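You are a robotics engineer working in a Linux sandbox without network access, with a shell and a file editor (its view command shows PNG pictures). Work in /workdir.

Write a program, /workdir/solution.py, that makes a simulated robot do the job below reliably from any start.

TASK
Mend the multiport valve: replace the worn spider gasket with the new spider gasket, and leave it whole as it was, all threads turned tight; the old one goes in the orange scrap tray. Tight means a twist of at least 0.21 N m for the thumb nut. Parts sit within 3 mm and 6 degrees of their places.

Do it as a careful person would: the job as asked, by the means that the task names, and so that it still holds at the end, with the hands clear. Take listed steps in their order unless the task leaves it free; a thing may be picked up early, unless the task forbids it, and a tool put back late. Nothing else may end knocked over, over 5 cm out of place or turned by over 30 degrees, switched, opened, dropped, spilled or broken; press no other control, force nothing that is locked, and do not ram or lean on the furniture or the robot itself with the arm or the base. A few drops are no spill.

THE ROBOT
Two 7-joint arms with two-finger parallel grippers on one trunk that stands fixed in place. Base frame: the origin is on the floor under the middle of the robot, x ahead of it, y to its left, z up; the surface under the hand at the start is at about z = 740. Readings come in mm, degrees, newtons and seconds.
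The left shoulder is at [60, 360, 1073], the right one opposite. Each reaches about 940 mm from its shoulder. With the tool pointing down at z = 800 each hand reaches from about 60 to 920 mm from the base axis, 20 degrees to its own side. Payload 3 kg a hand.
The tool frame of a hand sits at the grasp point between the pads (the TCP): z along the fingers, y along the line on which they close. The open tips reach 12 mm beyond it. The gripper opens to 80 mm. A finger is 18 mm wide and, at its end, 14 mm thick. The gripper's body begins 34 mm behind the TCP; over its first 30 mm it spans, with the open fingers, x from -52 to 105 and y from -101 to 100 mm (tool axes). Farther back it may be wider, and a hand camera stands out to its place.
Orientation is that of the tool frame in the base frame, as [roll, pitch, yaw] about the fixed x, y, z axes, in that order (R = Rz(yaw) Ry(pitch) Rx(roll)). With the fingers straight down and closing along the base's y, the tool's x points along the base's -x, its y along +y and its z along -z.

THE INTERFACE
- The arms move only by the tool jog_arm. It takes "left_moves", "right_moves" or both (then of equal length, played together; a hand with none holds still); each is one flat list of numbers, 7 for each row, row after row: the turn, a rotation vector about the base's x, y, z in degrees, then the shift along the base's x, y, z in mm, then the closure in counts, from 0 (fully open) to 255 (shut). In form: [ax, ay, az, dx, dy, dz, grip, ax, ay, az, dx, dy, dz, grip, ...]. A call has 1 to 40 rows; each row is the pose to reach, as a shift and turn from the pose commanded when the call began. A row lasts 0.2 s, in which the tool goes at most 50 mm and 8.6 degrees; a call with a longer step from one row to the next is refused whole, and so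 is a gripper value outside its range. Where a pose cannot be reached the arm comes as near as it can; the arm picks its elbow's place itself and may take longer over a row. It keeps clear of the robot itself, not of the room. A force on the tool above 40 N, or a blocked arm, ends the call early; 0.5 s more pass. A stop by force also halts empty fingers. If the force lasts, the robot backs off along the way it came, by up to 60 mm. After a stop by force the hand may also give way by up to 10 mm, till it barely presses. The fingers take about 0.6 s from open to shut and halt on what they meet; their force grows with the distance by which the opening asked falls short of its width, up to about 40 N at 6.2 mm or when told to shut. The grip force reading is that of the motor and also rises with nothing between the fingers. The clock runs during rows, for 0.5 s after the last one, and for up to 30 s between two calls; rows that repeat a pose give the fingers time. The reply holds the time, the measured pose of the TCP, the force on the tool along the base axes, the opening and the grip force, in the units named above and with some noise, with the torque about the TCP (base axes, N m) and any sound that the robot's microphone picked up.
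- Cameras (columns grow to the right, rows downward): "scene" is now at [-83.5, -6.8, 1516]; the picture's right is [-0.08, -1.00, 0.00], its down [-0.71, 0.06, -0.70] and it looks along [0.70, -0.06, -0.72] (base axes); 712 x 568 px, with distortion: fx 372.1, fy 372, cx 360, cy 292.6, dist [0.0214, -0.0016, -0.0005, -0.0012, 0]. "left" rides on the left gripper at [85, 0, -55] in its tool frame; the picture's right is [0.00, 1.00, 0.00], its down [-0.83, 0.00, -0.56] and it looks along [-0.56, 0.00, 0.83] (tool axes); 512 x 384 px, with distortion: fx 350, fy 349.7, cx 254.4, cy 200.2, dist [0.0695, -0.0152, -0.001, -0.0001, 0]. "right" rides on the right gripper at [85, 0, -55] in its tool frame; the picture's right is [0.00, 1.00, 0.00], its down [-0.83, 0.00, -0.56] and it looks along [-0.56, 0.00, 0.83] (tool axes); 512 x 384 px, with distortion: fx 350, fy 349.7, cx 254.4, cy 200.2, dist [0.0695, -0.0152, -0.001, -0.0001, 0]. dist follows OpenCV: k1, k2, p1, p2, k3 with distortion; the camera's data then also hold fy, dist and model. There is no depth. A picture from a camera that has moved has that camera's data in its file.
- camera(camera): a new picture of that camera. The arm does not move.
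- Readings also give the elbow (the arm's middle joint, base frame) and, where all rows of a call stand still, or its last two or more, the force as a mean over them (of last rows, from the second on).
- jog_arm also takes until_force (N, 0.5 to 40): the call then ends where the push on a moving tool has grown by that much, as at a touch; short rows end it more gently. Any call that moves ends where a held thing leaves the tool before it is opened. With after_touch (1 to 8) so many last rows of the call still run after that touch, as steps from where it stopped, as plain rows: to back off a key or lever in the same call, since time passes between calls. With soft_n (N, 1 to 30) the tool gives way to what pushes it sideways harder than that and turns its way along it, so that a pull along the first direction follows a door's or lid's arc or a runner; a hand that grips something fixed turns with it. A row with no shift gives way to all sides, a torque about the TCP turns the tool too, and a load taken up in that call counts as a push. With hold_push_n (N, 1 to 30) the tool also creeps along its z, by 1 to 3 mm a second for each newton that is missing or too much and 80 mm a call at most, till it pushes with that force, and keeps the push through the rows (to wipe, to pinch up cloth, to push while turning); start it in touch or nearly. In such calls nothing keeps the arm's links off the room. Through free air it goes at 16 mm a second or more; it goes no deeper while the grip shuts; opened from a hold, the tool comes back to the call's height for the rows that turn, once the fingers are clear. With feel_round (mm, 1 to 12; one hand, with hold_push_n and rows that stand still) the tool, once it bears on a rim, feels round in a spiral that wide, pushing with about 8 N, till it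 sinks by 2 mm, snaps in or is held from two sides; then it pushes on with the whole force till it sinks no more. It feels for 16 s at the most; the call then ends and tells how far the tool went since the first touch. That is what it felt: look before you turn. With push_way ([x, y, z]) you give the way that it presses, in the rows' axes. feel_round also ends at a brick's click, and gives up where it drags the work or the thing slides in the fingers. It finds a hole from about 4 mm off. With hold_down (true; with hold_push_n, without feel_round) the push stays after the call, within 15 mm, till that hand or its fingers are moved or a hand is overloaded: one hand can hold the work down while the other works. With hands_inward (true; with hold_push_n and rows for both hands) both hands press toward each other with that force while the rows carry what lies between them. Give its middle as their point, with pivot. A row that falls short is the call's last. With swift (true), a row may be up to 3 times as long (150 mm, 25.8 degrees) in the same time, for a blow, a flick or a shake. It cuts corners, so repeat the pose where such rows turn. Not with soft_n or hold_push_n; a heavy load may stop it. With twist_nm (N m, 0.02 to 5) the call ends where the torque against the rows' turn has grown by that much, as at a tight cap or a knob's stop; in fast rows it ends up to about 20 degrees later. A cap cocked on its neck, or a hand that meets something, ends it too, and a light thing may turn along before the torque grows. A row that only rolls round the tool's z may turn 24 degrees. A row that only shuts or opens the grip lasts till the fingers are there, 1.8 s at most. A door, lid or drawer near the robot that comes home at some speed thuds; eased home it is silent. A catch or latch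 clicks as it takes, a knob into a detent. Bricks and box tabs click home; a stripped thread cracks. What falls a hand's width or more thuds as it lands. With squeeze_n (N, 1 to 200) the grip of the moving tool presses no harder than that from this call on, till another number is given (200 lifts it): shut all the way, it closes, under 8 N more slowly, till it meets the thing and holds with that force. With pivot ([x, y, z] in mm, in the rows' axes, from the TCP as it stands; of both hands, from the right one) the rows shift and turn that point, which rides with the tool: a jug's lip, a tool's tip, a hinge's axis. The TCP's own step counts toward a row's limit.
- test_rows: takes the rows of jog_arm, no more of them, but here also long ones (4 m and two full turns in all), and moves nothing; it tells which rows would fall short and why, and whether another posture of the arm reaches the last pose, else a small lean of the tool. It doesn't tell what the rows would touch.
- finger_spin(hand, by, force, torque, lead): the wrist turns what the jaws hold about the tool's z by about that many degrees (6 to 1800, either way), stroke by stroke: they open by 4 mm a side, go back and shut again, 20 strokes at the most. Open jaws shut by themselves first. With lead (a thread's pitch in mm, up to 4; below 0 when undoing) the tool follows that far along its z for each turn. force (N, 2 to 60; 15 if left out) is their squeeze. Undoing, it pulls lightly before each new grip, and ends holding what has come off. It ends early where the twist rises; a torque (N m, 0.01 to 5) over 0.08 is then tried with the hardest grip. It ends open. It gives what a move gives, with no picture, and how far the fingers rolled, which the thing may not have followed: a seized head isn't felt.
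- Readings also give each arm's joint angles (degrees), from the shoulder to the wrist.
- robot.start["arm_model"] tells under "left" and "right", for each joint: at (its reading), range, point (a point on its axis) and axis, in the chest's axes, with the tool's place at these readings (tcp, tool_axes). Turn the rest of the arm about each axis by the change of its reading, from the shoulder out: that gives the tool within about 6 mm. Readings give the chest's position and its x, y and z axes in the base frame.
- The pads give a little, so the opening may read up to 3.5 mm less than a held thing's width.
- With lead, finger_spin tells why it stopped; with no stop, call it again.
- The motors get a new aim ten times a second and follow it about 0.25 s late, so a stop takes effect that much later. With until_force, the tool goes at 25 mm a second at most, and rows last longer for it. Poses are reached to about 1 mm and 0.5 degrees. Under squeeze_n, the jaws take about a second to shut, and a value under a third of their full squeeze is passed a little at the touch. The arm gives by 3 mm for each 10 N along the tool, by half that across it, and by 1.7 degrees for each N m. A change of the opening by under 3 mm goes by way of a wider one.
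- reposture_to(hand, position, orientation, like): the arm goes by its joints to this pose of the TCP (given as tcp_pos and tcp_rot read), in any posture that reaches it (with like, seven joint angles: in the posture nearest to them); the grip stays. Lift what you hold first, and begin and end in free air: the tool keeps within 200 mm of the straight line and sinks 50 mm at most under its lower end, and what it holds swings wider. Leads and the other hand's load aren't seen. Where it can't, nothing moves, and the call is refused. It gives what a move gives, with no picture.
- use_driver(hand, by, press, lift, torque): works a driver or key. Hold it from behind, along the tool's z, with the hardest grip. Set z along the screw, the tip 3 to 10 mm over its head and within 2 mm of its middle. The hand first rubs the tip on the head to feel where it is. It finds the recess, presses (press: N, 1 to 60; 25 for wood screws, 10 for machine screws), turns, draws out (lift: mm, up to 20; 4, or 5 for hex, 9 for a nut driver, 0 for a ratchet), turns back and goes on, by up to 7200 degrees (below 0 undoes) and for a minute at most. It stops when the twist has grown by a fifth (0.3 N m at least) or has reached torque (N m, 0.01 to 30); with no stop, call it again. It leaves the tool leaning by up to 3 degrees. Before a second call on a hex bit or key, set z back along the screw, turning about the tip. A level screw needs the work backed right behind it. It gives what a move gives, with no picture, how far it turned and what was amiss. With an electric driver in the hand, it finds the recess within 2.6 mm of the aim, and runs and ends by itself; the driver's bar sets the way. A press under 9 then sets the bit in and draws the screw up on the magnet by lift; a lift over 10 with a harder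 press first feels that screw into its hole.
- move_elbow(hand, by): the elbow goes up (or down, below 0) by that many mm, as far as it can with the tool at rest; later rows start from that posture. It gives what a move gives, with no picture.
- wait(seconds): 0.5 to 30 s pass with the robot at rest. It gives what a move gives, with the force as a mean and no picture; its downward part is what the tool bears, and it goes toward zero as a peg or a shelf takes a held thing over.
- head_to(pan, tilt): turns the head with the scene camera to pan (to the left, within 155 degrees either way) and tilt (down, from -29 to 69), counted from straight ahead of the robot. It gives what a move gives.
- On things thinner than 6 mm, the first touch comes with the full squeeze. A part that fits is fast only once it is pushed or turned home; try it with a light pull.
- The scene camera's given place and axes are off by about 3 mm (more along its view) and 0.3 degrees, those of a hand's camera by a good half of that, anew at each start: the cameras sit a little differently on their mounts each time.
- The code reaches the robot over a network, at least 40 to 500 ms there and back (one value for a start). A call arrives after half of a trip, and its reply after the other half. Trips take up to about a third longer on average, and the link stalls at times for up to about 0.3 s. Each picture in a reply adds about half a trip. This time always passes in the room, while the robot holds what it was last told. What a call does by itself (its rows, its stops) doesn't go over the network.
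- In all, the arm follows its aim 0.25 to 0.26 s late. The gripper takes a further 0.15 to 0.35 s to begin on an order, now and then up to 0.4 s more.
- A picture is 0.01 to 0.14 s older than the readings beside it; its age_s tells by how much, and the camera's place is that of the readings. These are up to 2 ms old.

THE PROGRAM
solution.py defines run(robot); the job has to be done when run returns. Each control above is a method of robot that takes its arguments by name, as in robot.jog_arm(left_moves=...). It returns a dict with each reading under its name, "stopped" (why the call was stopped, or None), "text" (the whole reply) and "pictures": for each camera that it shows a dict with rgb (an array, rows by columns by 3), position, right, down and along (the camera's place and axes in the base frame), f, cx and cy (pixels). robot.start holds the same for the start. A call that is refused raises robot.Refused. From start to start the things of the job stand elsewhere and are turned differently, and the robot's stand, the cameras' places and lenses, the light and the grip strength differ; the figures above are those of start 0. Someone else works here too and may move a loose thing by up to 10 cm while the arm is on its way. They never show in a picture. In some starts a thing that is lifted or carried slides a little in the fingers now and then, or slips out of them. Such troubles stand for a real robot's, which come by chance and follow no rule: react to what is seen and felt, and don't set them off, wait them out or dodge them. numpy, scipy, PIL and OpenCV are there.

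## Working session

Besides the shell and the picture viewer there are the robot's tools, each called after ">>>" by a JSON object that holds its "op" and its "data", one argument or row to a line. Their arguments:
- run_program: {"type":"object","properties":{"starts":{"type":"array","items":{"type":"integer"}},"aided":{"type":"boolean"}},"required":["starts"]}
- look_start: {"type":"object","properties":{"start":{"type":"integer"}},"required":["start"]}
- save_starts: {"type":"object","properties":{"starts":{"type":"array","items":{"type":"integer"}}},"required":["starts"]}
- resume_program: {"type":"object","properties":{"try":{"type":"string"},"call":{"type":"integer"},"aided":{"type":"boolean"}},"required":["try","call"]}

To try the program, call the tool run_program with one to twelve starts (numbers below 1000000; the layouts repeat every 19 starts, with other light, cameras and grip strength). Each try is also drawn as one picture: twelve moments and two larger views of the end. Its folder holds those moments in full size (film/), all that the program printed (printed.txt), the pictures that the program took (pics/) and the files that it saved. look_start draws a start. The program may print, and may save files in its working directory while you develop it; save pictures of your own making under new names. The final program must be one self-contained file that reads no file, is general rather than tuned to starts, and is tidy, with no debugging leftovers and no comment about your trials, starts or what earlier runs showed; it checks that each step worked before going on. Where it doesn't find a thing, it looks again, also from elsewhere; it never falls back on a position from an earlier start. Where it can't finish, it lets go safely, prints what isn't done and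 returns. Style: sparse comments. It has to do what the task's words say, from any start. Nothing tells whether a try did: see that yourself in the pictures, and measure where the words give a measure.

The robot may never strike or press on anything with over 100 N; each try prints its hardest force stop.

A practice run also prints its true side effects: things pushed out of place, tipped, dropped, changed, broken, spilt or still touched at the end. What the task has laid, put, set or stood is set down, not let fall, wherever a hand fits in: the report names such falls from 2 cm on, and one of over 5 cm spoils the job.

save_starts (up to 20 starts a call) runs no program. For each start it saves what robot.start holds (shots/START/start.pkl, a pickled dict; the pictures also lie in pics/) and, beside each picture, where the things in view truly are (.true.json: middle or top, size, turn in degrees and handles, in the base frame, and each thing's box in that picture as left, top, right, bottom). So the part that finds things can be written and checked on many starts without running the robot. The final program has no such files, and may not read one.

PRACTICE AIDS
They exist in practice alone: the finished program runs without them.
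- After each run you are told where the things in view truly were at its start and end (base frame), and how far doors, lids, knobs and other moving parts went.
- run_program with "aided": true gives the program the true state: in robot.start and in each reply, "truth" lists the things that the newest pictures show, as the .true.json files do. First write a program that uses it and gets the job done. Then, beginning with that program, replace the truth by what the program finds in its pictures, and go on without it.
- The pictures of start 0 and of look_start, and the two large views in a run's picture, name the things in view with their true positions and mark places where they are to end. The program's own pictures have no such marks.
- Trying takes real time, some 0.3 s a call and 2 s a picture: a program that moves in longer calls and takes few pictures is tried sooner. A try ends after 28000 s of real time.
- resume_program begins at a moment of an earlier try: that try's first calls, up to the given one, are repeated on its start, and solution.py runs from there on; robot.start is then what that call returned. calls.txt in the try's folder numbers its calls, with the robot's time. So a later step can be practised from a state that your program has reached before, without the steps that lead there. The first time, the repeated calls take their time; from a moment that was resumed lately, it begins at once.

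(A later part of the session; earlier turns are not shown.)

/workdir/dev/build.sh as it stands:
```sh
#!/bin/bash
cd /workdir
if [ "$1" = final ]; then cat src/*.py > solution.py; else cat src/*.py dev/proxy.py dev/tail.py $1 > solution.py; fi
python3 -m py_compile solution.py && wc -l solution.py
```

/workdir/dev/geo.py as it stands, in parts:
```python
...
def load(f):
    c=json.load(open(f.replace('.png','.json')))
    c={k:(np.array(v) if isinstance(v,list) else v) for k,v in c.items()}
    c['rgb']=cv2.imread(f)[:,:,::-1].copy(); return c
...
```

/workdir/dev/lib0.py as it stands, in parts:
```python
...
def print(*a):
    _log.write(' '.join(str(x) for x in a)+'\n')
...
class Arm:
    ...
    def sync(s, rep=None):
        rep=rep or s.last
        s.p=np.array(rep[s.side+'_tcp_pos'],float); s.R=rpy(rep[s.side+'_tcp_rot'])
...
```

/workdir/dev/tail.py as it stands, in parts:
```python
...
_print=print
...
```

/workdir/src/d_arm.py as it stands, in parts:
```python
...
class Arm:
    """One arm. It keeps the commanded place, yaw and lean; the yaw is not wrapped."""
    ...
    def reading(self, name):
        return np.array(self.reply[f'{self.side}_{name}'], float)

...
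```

```bash
cd /workdir; cat > dev/w34.py <<'E'
import re,sys,glob,numpy as np
for d in sys.argv[1:]:
    worst={'left':(0,0),'right':(0,0)}; first={}
    for l in open(d+'/log.txt'):
        m=re.match(r'#(\d+) \S+ jog (left|right)_.* p\[(.*?)\] r\[(.*?)\].* j7 (\S+)',l)
        if not m: continue
        s=1 if m[2]=='left' else -1; p=np.array(m[3].split(),float); r=np.array(m[4].split(),float)
        if abs(r[1])>4 or np.hypot(p[0]-60,p[1]-360*s)<450: continue
        b=np.degrees(np.arctan2(p[1]-360*s,p[0]-60)); dev=(r[2]+180-b-s*float(m[5])+180)%360-180
        if abs(dev)>abs(worst[m[2]][0]): worst[m[2]]=(round(dev),m[1])
        if abs(dev)>12: first.setdefault(m[2],m[1])
    print(d,worst,first)
E
python3 dev/w34.py runs/02[789]* runs/030*; python3 - <<'E'
import pickle
s=pickle.load(open('/workdir/shots/0/start.pkl','rb'))
import pprint; pprint.pprint(s['arm_model'],width=200)
print(s['text'])
E
```

```text
runs/027_start114 {'left': (-24, '330'), 'right': (32, '282')} {'right': '9', 'left': '300'}
runs/027_start117 {'left': (-25, '296'), 'right': (36, '265')} {'right': '9', 'left': '275'}
runs/027_start118 {'left': (-18, '309'), 'right': (29, '123')} {'right': '9', 'left': '303'}
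runs/027_start121 {'left': (-32, '378'), 'right': (20, '345')} {'left': '9', 'right': '172'}
runs/027_start122 {'left': (-28, '286'), 'right': (25, '250')} {'right': '9', 'left': '264'}
runs/027_start124 {'left': (-23, '263'), 'right': (24, '232')} {'right': '9', 'left': '261'}
runs/027_start125 {'left': (-26, '283'), 'right': (30, '250')} {'right': '9', 'left': '262'}
runs/027_start126 {'left': (-21, '427'), 'right': (23, '122')} {'right': '33', 'left': '101'}
runs/027_start129 {'left': (-9, '74'), 'right': (23, '95')} {'right': '9'}
runs/027_start130 {'left': (-21, '294'), 'right': (28, '243')} {'right': '9', 'left': '282'}
runs/027_start131 {'left': (-31, '347'), 'right': (24, '286')} {'left': '9', 'right': '94'}
runs/027_start132 {'left': (-30, '328'), 'right': (32, '293')} {'right': '9', 'left': '136'}
runs/028_start304 {'left': (-28, '440'), 'right': (34, '371')} {'right': '9', 'left': '215'}
runs/028_start305 {'left': (-42, '104'), 'right': (32, '387')} {'right': '9', 'left': '104'}
runs/028_start306 {'left': (-10, '120'), 'right': (30, '144')} {'right': '9'}
runs/028_start308 {'left': (-10, '122'), 'right': (33, '311')} {'right': '9'}
runs/028_start309 {'left': (-23, '420'), 'right': (18, '131')} {'left': '42', 'right': '127'}
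runs/028_start310 {'left': (-31, '390'), 'right': (22, '104')} {'left': '9', 'right': '97'}
runs/028_start311 {'left': (-17, '9'), 'right': (20, '140')} {'left': '9', 'right': '140'}
runs/028_start312 {'left': (-28, '347'), 'right': (34, '306')} {'right': '9', 'left': '85'}
runs/028_start316 {'left': (-11, '149'), 'right': (21, '160')} {'right': '157'}
runs/028_start317 {'left': (-19, '139'), 'right': (25, '487')} {'right': '9', 'left': '124'}
runs/028_start318 {'left': (6, '74'), 'right': (30, '171')} {'right': '9'}
runs/028_start319 {'left': (-20, '387'), 'right': (30, '349')} {'right': '9', 'left': '375'}
runs/029_start400 {'left': (-26, '265'), 'right': (28, '224')} {'right': '9', 'left': '238'}
runs/029_start401 {'left': (-23, '255'), 'right': (26, '217')} {'right': '9', 'left': '74'}
runs/029_start403 {'left': (-17, '285'), 'right': (25, '252')} {'right': '9', 'left': '277'}
runs/029_start404 {'left': (-21, '39'), 'right': (18, '131')} {'left': '39', 'right': '127'}
runs/029_start405 {'left': (-30, '256'), 'right': (22, '219')} {'left': '9', 'right': '82'}
runs/029_start406 {'left': (-22, '40'), 'right': (22, '108')} {'left': '9', 'right': '108'}
runs/029_start407 {'left': (-29, '311'), 'right': (34, '283')} {'right': '9', 'left': '79'}
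runs/029_start411 {'left': (-22, '296'), 'right': (28, '255')} {'right': '9', 'left': '97'}
runs/029_start412 {'left': (-18, '294'), 'right': (23, '254')} {'right': '9', 'left': '100'}
runs/029_start413 {'left': (-21, '277'), 'right': (29, '218')} {'right': '9', 'left': '265'}
runs/029_start414 {'left': (-23, '293'), 'right': (22, '255')} {'right': '9', 'left': '154'}
runs/029_start416 {'left': (-34, '265'), 'right': (22, '228')} {'left': '9', 'right': '84'}
runs/030_start494 {'left': (-28, '394'), 'right': (32, '346')} {'right': '9', 'left': '74'}
runs/030_start497 {'left': (16, '67'), 'right': (21, '9')} {'right': '9', 'left': '67'}
runs/030_start498 {'left': (-17, '298'), 'right': (26, '336')} {'right': '9', 'left': '290'}
runs/030_start499 {'left': (-23, '56'), 'right': (17, '357')} {'left': '56', 'right': '170'}
runs/030_start501 {'left': (-36, '457'), 'right': (26, '320')} {'left': '9', 'right': '107'}
runs/030_start503 {'left': (-21, '129'), 'right': (26, '145')} {'right': '9', 'left': '109'}
runs/030_start504 {'left': (-18, '134'), 'right': (-34, '229')} {'right': '9', 'left': '63'}
runs/030_start505 {'left': (-28, '639'), 'right': (36, '603')} {'right': '9', 'left': '162'}
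runs/030_start506 {'left': (-13, '293'), 'right': (-39, '459')} {'right': '44', 'left': '289'}
runs/030_start507 {'left': (-5, '21'), 'right': (16, '37')} {'right': '9'}
runs/030_start510 {'left': (-23, '299'), 'right': (28, '270')} {'right': '9', 'left': '124'}
runs/030_start512 {'left': (-27, '305'), 'right': (32, '260')} {'right': '9', 'left': '278'}
{'left': {'at': [10.54, 0.08, 4.32, 113.6, -0.01, 66.32, 14.87],
          'axis': [[0.0, 0.0, -1.0], [0.1829, 0.9831, 0.0], [-0.0014, 0.0003, -1.0], [0.2565, 0.9665, -0.0001], [-0.8851, 0.2349, 0.4017], [0.2566, 0.9665, 0.0], [0.0, 0.0, 1.0]],
          'point': [[60.0, 360.0, 0.0], [60.0, 360.0, 0.0], [60.4, 359.9, 316.0], [140.2, 338.8, 315.9], [512.1, 240.0, 237.2], [512.1, 240.0, 237.2], [597.2, 217.5, 130.2]],
          'range': [[-164.0, 164.0], [-99.0, 99.0], [-164.0, 164.0], [6.0, 174.0], [-164.0, 164.0], [-33.0, 179.0], [-209.0, 119.0]],
          'slides': [False, False, False, False, False, False, False],
          'tcp': [597.2, 217.5, 30.2],
          'tool_axes': [[-1.0, -0.0001, 0.0], [-0.0001, 1.0, 0.0], [0.0, 0.0, -1.0]]},
 'right': {'at': [-3.41, -13.77, -0.55, 127.69, -0.15, 66.07, -3.89],
           'axis': [[0.0, 0.0, 1.0], [0.0595, 0.9982, 0.0], [-0.2377, 0.0142, 0.9712], [0.0688, 0.9976, 0.0023], [0.912, -0.062, -0.4055], [0.0678, 0.9977, -0.0001], [0.0001, -0.0001, -1.0]],
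           'point': [[60.0, -360.0, 0.0], [60.0, -360.0, 0.0], [-15.1, -355.5, 306.9], [64.8, -361.1, 326.6], [448.4, -387.4, 246.3], [448.4, -387.4, 246.3], [536.2, -393.3, 139.3]],
           'range': [[-164.0, 164.0], [-99.0, 99.0], [-164.0, 164.0], [6.0, 174.0], [-164.0, 164.0], [-33.0, 179.0], [-209.0, 119.0]],
           'slides': [False, False, False, False, False, False, False],
           'tcp': [536.2, -393.3, 39.3],
           'tool_axes': [[-1.0, -0.0001, -0.0001], [-0.0001, 1.0, -0.0001], [0.0001, -0.0001, -1.0]]}}
time: 0.0
left_tcp_pos: [597.2, 217.6, 1103.3]
left_tcp_rot: [180.0, 0.0, -180.0]
left_wrist_force: [-0.2, -0.4, 0.4]
left_moment: [0.01, 0.01, 0.0]
left_grip_width: 79.9
left_grasp_force: 0.1
left_joint angles: [10.5, 0.1, 4.3, 113.6, 0.0, 66.3, 14.9]
left_elbow: [139.0, 339.9, 1390.2]
right_tcp_pos: [536.4, -393.2, 1112.2]
right_tcp_rot: [180.0, 0.0, 180.0]
right_wrist_force: [0.1, 0.6, -0.3]
right_moment: [-0.02, -0.05, 0.02]
right_grip_width: 80.0
right_grasp_force: 0.1
right_joint angles: [-3.4, -13.8, -0.5, 127.7, -0.1, 66.1, -3.9]
right_elbow: [65.7, -363.6, 1398.9]
chest position: [0.0, -0.0, 1073.1]
chest axes: [[1.0, 0.0, 0.0], [0.0, 1.0, 0.0], [0.0, 0.0, 1.0]]
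head pan, tilt: [-4.8, 45.7]
```

```bash
cd /workdir; cat > dev/x6.py <<'E'

def run(robot):
    arm=Arm(robot,'right')
    def rep(tag): _print(tag,arm.reading('tcp_pos'),arm.reading('tcp_rot'),arm.reading('joint angles'),'elbow',arm.reading('elbow'),'t',arm.reply['time'],[l for l in arm.reply['text'].split('\n') if l and not l.startswith(('left_','right_','time','chest','head','stops'))])
    def go(p,yaw,lean): arm.go(np.array(p,float),yaw,lean); rep('go')
    rep('start')
    def spoil():
        go((310,-540,1020),0,0); go((725,-218,980),40,0); go((707,-222,1030),192,-30); go((624,-186,980),17,0); go((750,-199,980),157,0)
        go((876,-223,1030),190,-30); go((700,-223,1030),192,-30); go((620,-223,1030),194,-30); go((537,-224,1028),196,-30); go((626,-188,1028),17,0); go((736,-330,980),3,0)
    spoil()
    for by in (100,200):
        try: arm.reply=robot.move_elbow(hand='right',by=by); arm.sync(); rep('elbow')
        except robot.Refused as e: _print('refused',e)
    go((700,-300,980),3,0); go((310,-540,1020),0,0); go((736,-330,980),3,0)
    spoil(); go((662,-140,1030),200,-30); go((736,-330,980),3,0)
    go((310,-540,1020),0,0); go((736,-330,980),3,0)
    spoil(); go((662,-140,1030),200,-30); go((736,-330,1030),3,0)
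    try:
        arm.reply=robot.reposture_to(hand='right',position=list(arm.reading('tcp_pos')),orientation=list(arm.reading('tcp_rot')),like=[0,25,0,100,0,60,0]); arm.sync(); rep('reposture')
    except robot.Refused as e: _print('refused',e)
    go((700,-300,980),3,0)
E
dev/build.sh dev/x6.py
```

```text
1615 solution.py
```

>>> {"op": "run_program", "data": {
  "starts": [506],
  "aided": true
}}

```text
start 506: the program ran to its end; ended at 141 s after 46 calls; force stops 0; side effects: none; picture: runs/031_start506/film.png
truly, at the start (base frame, mm): new spider gasket middle [783.0, -326.0, 763.0], turned -80.0 degrees; valve cover middle [796.0, -60.0, 851.0], turned -90.0 degrees; valve handle middle [744.0, -60.0, 887.0], turned -90.0 degrees; thumb nut middle [872.0, -60.0, 853.0], turned -90.0 degrees; thumb nut middle [727.0, 15.0, 853.0], turned -90.0 degrees; thumb nut middle [727.0, -135.0, 853.0], turned -90.0 degrees; scrap top [800.0, 340.0, 744.0], turned -90.0 degrees; orange scrap tray middle [800.0, 340.0, 752.0], turned -90.0 degrees
truly, at the end (base frame, mm): new spider gasket middle [783.0, -326.0, 763.0], turned -80.0 degrees; valve cover middle [796.0, -60.0, 851.0], turned -90.0 degrees; valve handle middle [744.0, -60.0, 887.0], turned -90.0 degrees; thumb nut middle [872.0, -60.0, 853.0], turned -90.0 degrees; thumb nut middle [727.0, 15.0, 853.0], turned -90.0 degrees; thumb nut middle [727.0, -135.0, 853.0], turned -90.0 degrees; scrap top [800.0, 340.0, 744.0], turned -90.0 degrees; gasket board middle [782.0, -326.0, 750.0], turned -80.0 degrees; orange scrap tray middle [800.0, 340.0, 752.0], turned -90.0 degrees; leaflet middle [1040.0, -90.0, 873.0], turned -99.0 degrees
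.5   62.1   89.8  114.4  -86.3   56.1 -133.3] elbow [ 264.6 -566.7 1219. ] t 104.7 ["right joints allow a turn about the tool's z of: [250.0, -70.0]"]
go [ 623.5 -186.7  981.8] [-179.7    0.  -162.9] [-50.6  42.4  78.3 112.7 -46.6  65.9  30. ] elbow [ 264.4 -482.9 1293.1] t 109.9 ["right joints allow a turn about the tool's z of: [100.0, -250.0]"]
go [ 751.5 -200.6  980.6] [-179.8    0.3  -22.5] [ -34.8   66.8   80.3   79.7  -65.    85.3 -115.7] elbow [ 347.  -461.6 1186.2] t 114.0 ["right joints allow a turn about the tool's z of: [250.0, -90.0]"]
go [ 877.4 -224.2 1030.9] [179.8 -30.   10.5] [ -32.8   70.8   79.4   70.5  -82.6   60.1 -150.9] elbow [ 359.4 -456.5 1161.3] t 116.1 ["right joints allow a turn about the tool's z of: [270.0, -50.0]"]
go [ 698.9 -226.8 1031.1] [180.  -30.1  12.2] [ -63.1   61.3   90.1  116.2  -85.9   55.4 -132.9] elbow [ 258.1 -569.4 1226.5] t 117.6 ["right joints allow a turn about the tool's z of: [250.0, -70.0]"]
go [ 618.5 -226.6 1030.5] [179.8 -30.3  14.1] [ -75.2   60.2   97.4  131.5  -86.6   54.5 -128.8] elbow [ 209.5 -601.5 1239.1] t 118.5 ["right joints allow a turn about the tool's z of: [250.0, -70.0]"]
go [ 535.8 -227.3 1031. ] [-180.   -29.9   16.2] [ -87.3   62.1  106.   145.7  -85.5   55.1 -127.1] elbow [ 154.9 -623.2 1241.2] t 119.6 ["right joints allow a turn about the tool's z of: [290.0, -80.0]"]
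go [ 626.3 -189.4 1029.5] [-180.    -0.1 -162.9] [-50.3  30.6  75.9 110.7 -32.9  65.2  21.7] elbow [ 234.4 -448.  1336.9] t 124.8 ["right joints allow a turn about the tool's z of: [110.0, -250.0]"]
go [ 736.2 -331.8  980.2] [-179.9   -0.1 -176.9] [-42.5  42.7  58.   91.9 -38.7  67.5  21. ] elbow [ 288.5 -476.  1272.3] t 126.5 ["right joints allow a turn about the tool's z of: [110.0, -240.0]"]
go [ 661.3 -140.7 1032.5] [-180.   -30.1   20.1] [ -57.    52.7   87.8  118.9  -79.9   48.4 -132.6] elbow [ 269.9 -527.2 1263. ] t 132.1 ["right joints allow a turn about the tool's z of: [290.0, -70.0]"]
go [ 736.3 -331.2 1031.2] [-179.7   -0.1 -176.8] [-43.2  40.   60.6  88.6 -36.2  72.9  19.5] elbow [ 279.4 -465.8 1287.3] t 137.8 ["right joints allow a turn about the tool's z of: [110.0, -240.0]"]
reposture [ 736.6 -331.  1031.6] [-179.9   -0.4 -176.8] [ 2.4 24.8  0.2 90.  -0.2 65.6 -0.6] elbow [ 269.5 -350.2 1325.9] t 140.3 []
go [ 701.1 -298.5  979.2] [-179.8    0.2 -176.8] [  4.6  21.5   1.1 103.2  -0.8  55.1   2.8] elbow [ 251.4 -343.1 1337.8] t 141.2 ["right joints allow a turn about the tool's z of: [120.0, -240.0]"]
```

```bash
cd /workdir; sed 's/\["right joints allow.*//' runs/031_start506/printed.txt | cut -c1-230; dev/build.sh final
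```

```text
start [ 581.3 -276.  1146.4] [-180.    0.  180.] [  5.7  -5.9   3.3 114.2   0.4  71.7   8.9] elbow [ 110. -349. 1397.] t 0.0 []
go [ 309.7 -539.6 1019.4] [ 179.8    0.2 -179.9] [-15.7 -44.1 -20.9 163.8 -16.4  59.3 -22.6] elbow [-106.6 -341.1 1353.8] t 2.4 
go [ 726.  -216.6  979.8] [-180.    -0.3 -140. ] [ 13.6  28.1  -1.7  92.6   0.8  59.6 -28.3] elbow [ 276.3 -309.5 1312.4] t 5.5 
go [ 706.5 -221.5 1029.9] [179.6 -30.2  12.3] [  -9.2   12.4   21.   121.2  -12.6   17.3 -171. ] elbow [ 205.5 -352.1 1365.2] t 10.0 
go [ 624.2 -186.7  979.6] [ 179.8   -0.1 -163. ] [ 15.1  12.9   2.  115.8  -0.4  51.4   0.3] elbow [ 206.1 -319.8 1362.9] t 15.2 
go [ 749.9 -199.2  980. ] [179.7   0.  -22.8] [   0.2   34.4   16.7   84.1  -10.8   63.2 -138.1] elbow [ 303.  -337.6 1289.4] t 19.4 
go [ 876.9 -222.2 1029.3] [-180.  -30.   10.] [  -5.7   42.4   20.9   75.2  -21.    35.4 -169.7] elbow [ 330.5 -360.4 1254.6] t 21.3 
go [ 702.6 -222.4 1029.8] [-179.9  -30.1   11.8] [ -14.3   12.3   26.1  121.9  -14.4   17.3 -169.4] elbow [ 204.3 -360.1 1367.3] t 23.4 
go [ 622.2 -220.8 1029.6] [-179.9  -30.3   14. ] [ -17.8   -1.1   31.9  138.2    2.3   12.3 -181.8] elbow [ 137.3 -337.8 1389.9] t 24.3 
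go [ 538.9 -221.2 1028.2] [-179.8  -30.2   15.7] [  -7.7  -14.9   27.2  152.    22.8   12.  -196.4] elbow [  54.1 -322.4 1396.9] t 25.4 
go [ 626.3 -187.5 1028.4] [ 179.9    0.1 -163.3] [-94.8 -34.6 101.2 110.3  37.3  67.1 -24.5] elbow [ 157.5 -173.9 1325.4] t 30.6 
go [ 735.7 -328.   978.7] [ 179.7    0.  -176.7] [-128.5  -48.3  114.8   91.3   46.1   71.   -25.8] elbow [ 278.1 -204.1 1260.1] t 32.1 
elbow [ 736.2 -328.7  978.9] [ 180.     0.1 -177.2] [-161.9  -28.5  161.7   94.    10.1   59.    -6.1] elbow [ 275.4 -318.1 1312.5] t 34.0 ['right hand out of reach, approached as far as the arm can: row 1']
elbow [ 736.1 -328.7  978.5] [ 179.9    0.  -177.2] [-161.9  -28.5  161.7   94.    10.2   59.1   -6.2] elbow [ 275.3 -315.6 1314.4] t 34.8 ['right hand out of reach, approached as far as the arm can: row 1']
go [ 701.  -301.2  981.6] [-179.6    0.  -176.8] [-152.8  -23.2  155.6  102.7   10.8   56.4   -4.7] elbow [ 247.9 -302.6 1332.1] t 35.8 
go [ 309.2 -540.  1021.5] [-179.9    0.2 -179.7] [-153.    74.7  123.7  159.1  -53.6   86.7    9.4] elbow [-169.7 -555.  1203. ] t 38.7 
go [ 733.4 -333.2  982.8] [ 180.     0.  -176.8] [-49.5  52.2  70.9  91.5 -50.9  74.1  26.6] elbow [ 291.  -512.1 1244.6] t 42.2 
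go [ 309.9 -541.9 1023.9] [-179.8    0.2 -179.6] [-152.6   74.9  123.7  158.6  -53.7   87.1    9.4] elbow [-168.9 -559.7 1202.1] t 45.1 
go [ 722.4 -220.8  981.6] [-179.8   -0.3 -139.8] [-40.1  55.2  73.3  90.3 -54.3  76.4   0.3] elbow [ 318.7 -473.2 1234.6] t 48.2 
go [ 706.2 -224.3 1032.4] [179.8 -29.9  12.4] [ -61.7   61.8   89.9  114.5  -85.8   56.2 -133.6] elbow [ 262.1 -563.7 1222.3] t 52.7 
go [ 623.9 -186.2  980.8] [-179.8    0.  -162.9] [-50.7  43.1  78.6 112.6 -47.4  66.1  30.4] elbow [ 267.5 -484.9 1293.2] t 58.6 
go [ 749.6 -200.1  981.6] [-179.8    0.1  -22.7] [ -35.2   66.8   80.7   80.4  -65.4   85.2 -115. ] elbow [ 348.5 -463.7 1183.3] t 62.8 
go [ 874.5 -223.5 1031.5] [179.5 -30.   10.4] [ -33.2   70.4   79.2   71.5  -82.7   60.  -150.2] elbow [ 359.3 -456.9 1166.3] t 64.5 
go [ 699.3 -223.6 1030.7] [-179.8  -30.4   12.1] [ -62.7   61.4   90.   116.1  -86.2   55.2 -132.5] elbow [ 260.4 -570.7 1224.8] t 66.0 
go [ 619.5 -223.8 1030.7] [180.  -30.2  13.9] [ -74.7   60.2   97.3  131.2  -86.5   54.6 -128.6] elbow [ 210.7 -598.  1240.6] t 67.0 
go [ 535.5 -225.9 1029.2] [179.9 -30.4  16. ] [ -87.3   62.1  105.8  146.   -86.6   54.8 -126.2] elbow [ 151.9 -624.2 1241.8] t 68.0 
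go [ 626.6 -189.2 1030. ] [-179.7   -0.1 -162.8] [-50.   30.4  75.7 110.5 -32.9  65.4  21.6] elbow [ 235.  -446.8 1335.9] t 73.1 
go [ 736.3 -332.4  983.7] [ 179.9    0.1 -176.6] [-43.6  43.4  59.4  91.8 -39.4  68.   20.9] elbow [ 287.1 -477.7 1273.5] t 74.7 
go [ 662.9 -140.7 1031.7] [180.  -29.9  20.4] [ -56.7   53.1   87.7  118.6  -79.9   48.7 -133.2] elbow [ 269.8 -526.4 1258.4] t 80.3 
go [ 736.1 -330.7  981.4] [ 179.9    0.2 -176.9] [-43.1  42.9  58.7  92.2 -39.   67.4  21.3] elbow [ 289.6 -478.6 1276.3] t 85.9 
go [ 311.1 -541.1 1022.9] [-179.7    0.3 -179.8] [-154.2   72.7  124.4  159.   -52.5   84.9    8.4] elbow [-168.7 -546.6 1210.7] t 88.7 
go [ 737.1 -334.1  980.8] [-179.9    0.  -176.8] [-48.9  52.8  70.6  90.6 -51.4  74.4  26.5] elbow [ 295.9 -509.2 1240.5] t 92.2 
go [ 312.4 -539.8 1020.9] [ 179.9    0.1 -179.7] [-152.1   74.7  123.2  158.7  -53.9   86.7    9.8] elbow [-168.1 -558.7 1199.2] t 95.7 
go [ 725.7 -220.5  982.3] [-179.7    0.  -139.7] [-39.7  55.5  73.2  89.7 -54.5  76.4   0. ] elbow [ 320.4 -474.5 1231.7] t 99.4 
go [ 707.4 -223.1 1031.7] [179.9 -30.2  12.4] [ -61.5   62.1   89.8  114.4  -86.3   56.1 -133.3] elbow [ 264.6 -566.7 1219. ] t 104.7 
go [ 623.5 -186.7  981.8] [-179.7    0.  -162.9] [-50.6  42.4  78.3 112.7 -46.6  65.9  30. ] elbow [ 264.4 -482.9 1293.1] t 109.9 
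go [ 751.5 -200.6  980.6] [-179.8    0.3  -22.5] [ -34.8   66.8   80.3   79.7  -65.    85.3 -115.7] elbow [ 347.  -461.6 1186.2] t 114.0 
go [ 877.4 -224.2 1030.9] [179.8 -30.   10.5] [ -32.8   70.8   79.4   70.5  -82.6   60.1 -150.9] elbow [ 359.4 -456.5 1161.3] t 116.1 
go [ 698.9 -226.8 1031.1] [180.  -30.1  12.2] [ -63.1   61.3   90.1  116.2  -85.9   55.4 -132.9] elbow [ 258.1 -569.4 1226.5] t 117.6 
go [ 618.5 -226.6 1030.5] [179.8 -30.3  14.1] [ -75.2   60.2   97.4  131.5  -86.6   54.5 -128.8] elbow [ 209.5 -601.5 1239.1] t 118.5 
go [ 535.8 -227.3 1031. ] [-180.   -29.9   16.2] [ -87.3   62.1  106.   145.7  -85.5   55.1 -127.1] elbow [ 154.9 -623.2 1241.2] t 119.6 
go [ 626.3 -189.4 1029.5] [-180.    -0.1 -162.9] [-50.3  30.6  75.9 110.7 -32.9  65.2  21.7] elbow [ 234.4 -448.  1336.9] t 124.8 
go [ 736.2 -331.8  980.2] [-179.9   -0.1 -176.9] [-42.5  42.7  58.   91.9 -38.7  67.5  21. ] elbow [ 288.5 -476.  1272.3] t 126.5 
go [ 661.3 -140.7 1032.5] [-180.   -30.1   20.1] [ -57.    52.7   87.8  118.9  -79.9   48.4 -132.6] elbow [ 269.9 -527.2 1263. ] t 132.1 
go [ 736.3 -331.2 1031.2] [-179.7   -0.1 -176.8] [-43.2  40.   60.6  88.6 -36.2  72.9  19.5] elbow [ 279.4 -465.8 1287.3] t 137.8 
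reposture [ 736.6 -331.  1031.6] [-179.9   -0.4 -176.8] [ 2.4 24.8  0.2 90.  -0.2 65.6 -0.6] elbow [ 269.5 -350.2 1325.9] t 140.3 []
go [ 701.1 -298.5  979.2] [-179.8    0.2 -176.8] [  4.6  21.5   1.1 103.2  -0.8  55.1   2.8] elbow [ 251.4 -343.1 1337.8] t 141.2 
1475 solution.py
```

```bash
cd /workdir; for d in runs/02[1-9]*; do t=$(grep -h "Trouble\|Stopped" $d/printed.txt | uniq -c | cut -c5-75 | head -6 | tr '\n' '|'); f=$(grep -c FUMBLE $d/solution.py); echo "$d f=$f $t"; done
```

```text
runs/021_start0 f=0   1 Trouble: the cover has slipped out.|  1 Trouble: the rotor has slipped out.|  1 Trouble: the thumb nut 1 does not get tight.|  3 Trouble: the right hand has met something on its way.|  1 Trouble: the thumb nut 1 has slipped out.|  1 Trouble: the thumb nut 1 does not get tight.|
runs/021_start12 f=0   1 Trouble: the thumb nut 2 does not get tight.|  7 Trouble: the hand has met something at the thumb nut 2.|  1 Stopped: the trouble keeps coming back. Not done: put on the thumb |
runs/021_start17 f=0   1 Trouble: the thumb nut 1 does not get tight.|  7 Trouble: the hand has met something at the thumb nut 1.|  1 Stopped: the trouble keeps coming back. Not done: put on the thumb |
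runs/021_start2 f=0   1 Trouble: the rotor has slipped out.|  1 Trouble: the thumb nut 1 does not get tight.|  7 Trouble: the hand has met something at the thumb nut 1.|  1 Stopped: the trouble keeps coming back. Not done: put on the thumb |
runs/022_start0 f=0 
runs/022_start13 f=0 
runs/022_start5 f=0   1 Trouble: the fingers have missed the thumb nut 1.|  1 Trouble: the hand has met something at the thumb nut 1.|
runs/022_start7 f=0 
runs/023_start1 f=1   1 Trouble: the thumb nut 2 has slipped out.|  2 Trouble: the cover has slipped out.|  1 Trouble: the rotor has slipped out.|  1 Trouble: the rotor is no longer where it was.|
runs/023_start14 f=1   1 Trouble: the thumb nut 3 has slipped out.|
runs/023_start6 f=1   1 Trouble: the handle has slipped out.|  1 Trouble: the thumb nut 2 has slipped out.|  1 Trouble: the rotor has slipped out.|  1 Trouble: the worn gasket has slipped out.|  1 Trouble: the rotor has slipped out.|  1 Trouble: the thumb nut 3 has slipped out.|
runs/023_start9 f=1   2 Trouble: the cover has slipped out.|  1 Trouble: the rotor has slipped out.|  1 Trouble: the cover is no longer where it was.|  2 Trouble: the thumb nut 2 has slipped out.|
runs/024_start6 f=0 
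runs/025_start1 f=0   2 Trouble: the thumb nut 1 has slipped out.|
runs/025_start14 f=0   1 Stopped: the thumb nut 1 is not found. Not done: take off the handl|
runs/025_start6 f=0   8 Trouble: the fingers have landed on something at the thumb nut 1.|  1 Stopped: the trouble keeps coming back. Not done: take off the hand|
runs/025_start9 f=0   1 Trouble: the hands cannot get at the thumb nut 1.|  1 Stopped: the thumb nut 1 is not found. Not done: take off the handl|
runs/026_start2 f=1   1 Trouble: the thumb nut 3 has slipped out.|  1 Trouble: the new gasket has slipped out.|  1 Trouble: the fingers have missed the rotor.|  1 Trouble: the cover has slipped out.|  2 Trouble: the thumb nut 1 has slipped out.|
runs/026_start22 f=1   1 Trouble: the thumb nut 2 has slipped out.|  1 Trouble: the worn gasket has slipped out.|  1 Trouble: the fingers have missed the worn gasket.|  2 Trouble: the new gasket has slipped out.|  1 Trouble: the new gasket cannot be stood up.|  1 Trouble: the thumb nut 2 has slipped out.|
runs/026_start24 f=1   1 Trouble: the handle has slipped out.|  2 Trouble: the thumb nut 3 has slipped out.|  2 Trouble: the rotor has slipped out.|  1 Trouble: the cover has slipped out.|  1 Trouble: the thumb nut 3 has slipped out.|  1 Trouble: the thumb nut 2 has slipped out.|
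runs/026_start32 f=1   1 Trouble: the thumb nut 1 has slipped out.|  7 Trouble: the hands cannot get at the thumb nut 1.|  1 Stopped: the trouble keeps coming back. Not done: take off the thum|
runs/027_start114 f=0   2 Trouble: the rotor has slipped out.|  3 Trouble: the handle is no longer where it was.|
runs/027_start117 f=0   1 Trouble: the cover is no longer where it was.|
runs/027_start118 f=0 
runs/027_start121 f=0   1 Trouble: the thumb nut 2 has slipped out.|  1 Trouble: the rotor has slipped out.|
runs/027_start122 f=0 
runs/027_start124 f=0 
runs/027_start125 f=0 
runs/027_start126 f=0   1 Trouble: the rotor has slipped out.|  1 Trouble: the fingers have missed the rotor.|  1 Trouble: the thumb nut 2 has slipped out.|
runs/027_start129 f=0   1 Trouble: the thumb nut 3 has slipped out.|  7 Trouble: the hands cannot get at the thumb nut 3.|  1 Stopped: the trouble keeps coming back. Not done: put on the thumb |
runs/027_start130 f=0   1 Trouble: the rotor has slipped out.|  1 Trouble: the hand cannot get at the handle.|
runs/027_start131 f=0   2 Trouble: the fingers have missed the rotor.|  1 Trouble: the thumb nut 2 is no longer where it was.|
runs/027_start132 f=0   1 Trouble: the thumb nut 2 has slipped out.|
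runs/028_start304 f=1   1 Trouble: the cover has slipped out.|  1 Trouble: the worn gasket has slipped out.|  2 Trouble: the new gasket has slipped out.|  1 Trouble: the cover has slipped out.|  1 Trouble: the thumb nut 2 has slipped out.|  1 Trouble: the handle has slipped out.|
runs/028_start305 f=1   1 Trouble: the thumb nut 1 has slipped out.|  1 Trouble: the thumb nut 3 has slipped out.|  1 Trouble: the cover has slipped out.|  1 Trouble: the new gasket has slipped out.|  1 Trouble: the cover has slipped out.|
runs/028_start306 f=1   1 Trouble: the handle has slipped out.|  1 Trouble: the cover has not come down where it should.|  1 Trouble: the worn gasket has slipped out.|  1 Trouble: the fingers have landed on something at the worn gasket.|  1 Trouble: the fingers have missed the worn gasket.|  5 Trouble: the hands cannot get at the worn gasket.|
runs/028_start308 f=1   1 Trouble: the thumb nut 2 has slipped out.|  2 Trouble: the thumb nut 3 has slipped out.|  2 Trouble: the cover has slipped out.|  1 Stopped: the cover is not found. Not done: take off the cover, take|
runs/028_start309 f=1   2 Trouble: the cover has slipped out.|  1 Trouble: the cover is no longer where it was.|  1 Trouble: the thumb nut 3 has slipped out.|  2 Trouble: the thumb nut 1 has slipped out.|  1 Trouble: the handle has slipped out.|  7 Trouble: the hands cannot get at the handle.|
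runs/028_start310 f=1   2 Trouble: the thumb nut 3 has slipped out.|  1 Trouble: the cover has slipped out.|  1 Trouble: the rotor has slipped out.|
runs/028_start311 f=1   1 Trouble: the thumb nut 2 has not come down where it should.|  1 Trouble: the thumb nut 3 has slipped out.|  7 Trouble: the hands cannot get at the thumb nut 3.|  1 Stopped: the trouble keeps coming back. Not done: take off the thum|
runs/028_start312 f=1   2 Trouble: the new gasket has slipped out.|  1 Trouble: the cover is no longer where it was.|
runs/028_start316 f=1   1 Trouble: the handle has slipped out.|  1 Trouble: the thumb nut 1 has slipped out.|  1 Trouble: the cover has not come down where it should.|  8 Trouble: there is no room for the rotor.|  1 Stopped: the trouble keeps coming back. Not done: take off the roto|
runs/028_start317 f=1   1 Trouble: the handle has slipped out.|  1 Trouble: the thumb nut 2 has slipped out.|  1 Trouble: the thumb nut 2 has not come down where it should.|  1 Trouble: the thumb nut 3 has slipped out.|  1 Trouble: the thumb nut 1 has slipped out.|
runs/028_start318 f=1   1 Trouble: the thumb nut 2 has slipped out.|  1 Stopped: the thumb nut 2 is not found. Not done: take off the thumb|
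runs/028_start319 f=1   1 Trouble: the thumb nut 2 has slipped out.|  1 Trouble: the cover has slipped out.|  1 Trouble: the thumb nut 3 has slipped out.|  3 Trouble: the thumb nut 1 has slipped out.|  2 Trouble: the handle has slipped out.|
runs/029_start400 f=0 
runs/029_start401 f=0 
runs/029_start403 f=0 
runs/029_start404 f=0 
runs/029_start405 f=0   1 Trouble: the hand has met something at the thumb nut 2.|
runs/029_start406 f=0 
runs/029_start407 f=0   1 Trouble: the rotor does not sit right.|
runs/029_start411 f=0   1 Trouble: the cover is no longer where it was.|
runs/029_start412 f=0 
runs/029_start413 f=0 
runs/029_start414 f=0 
runs/029_start416 f=0 
```

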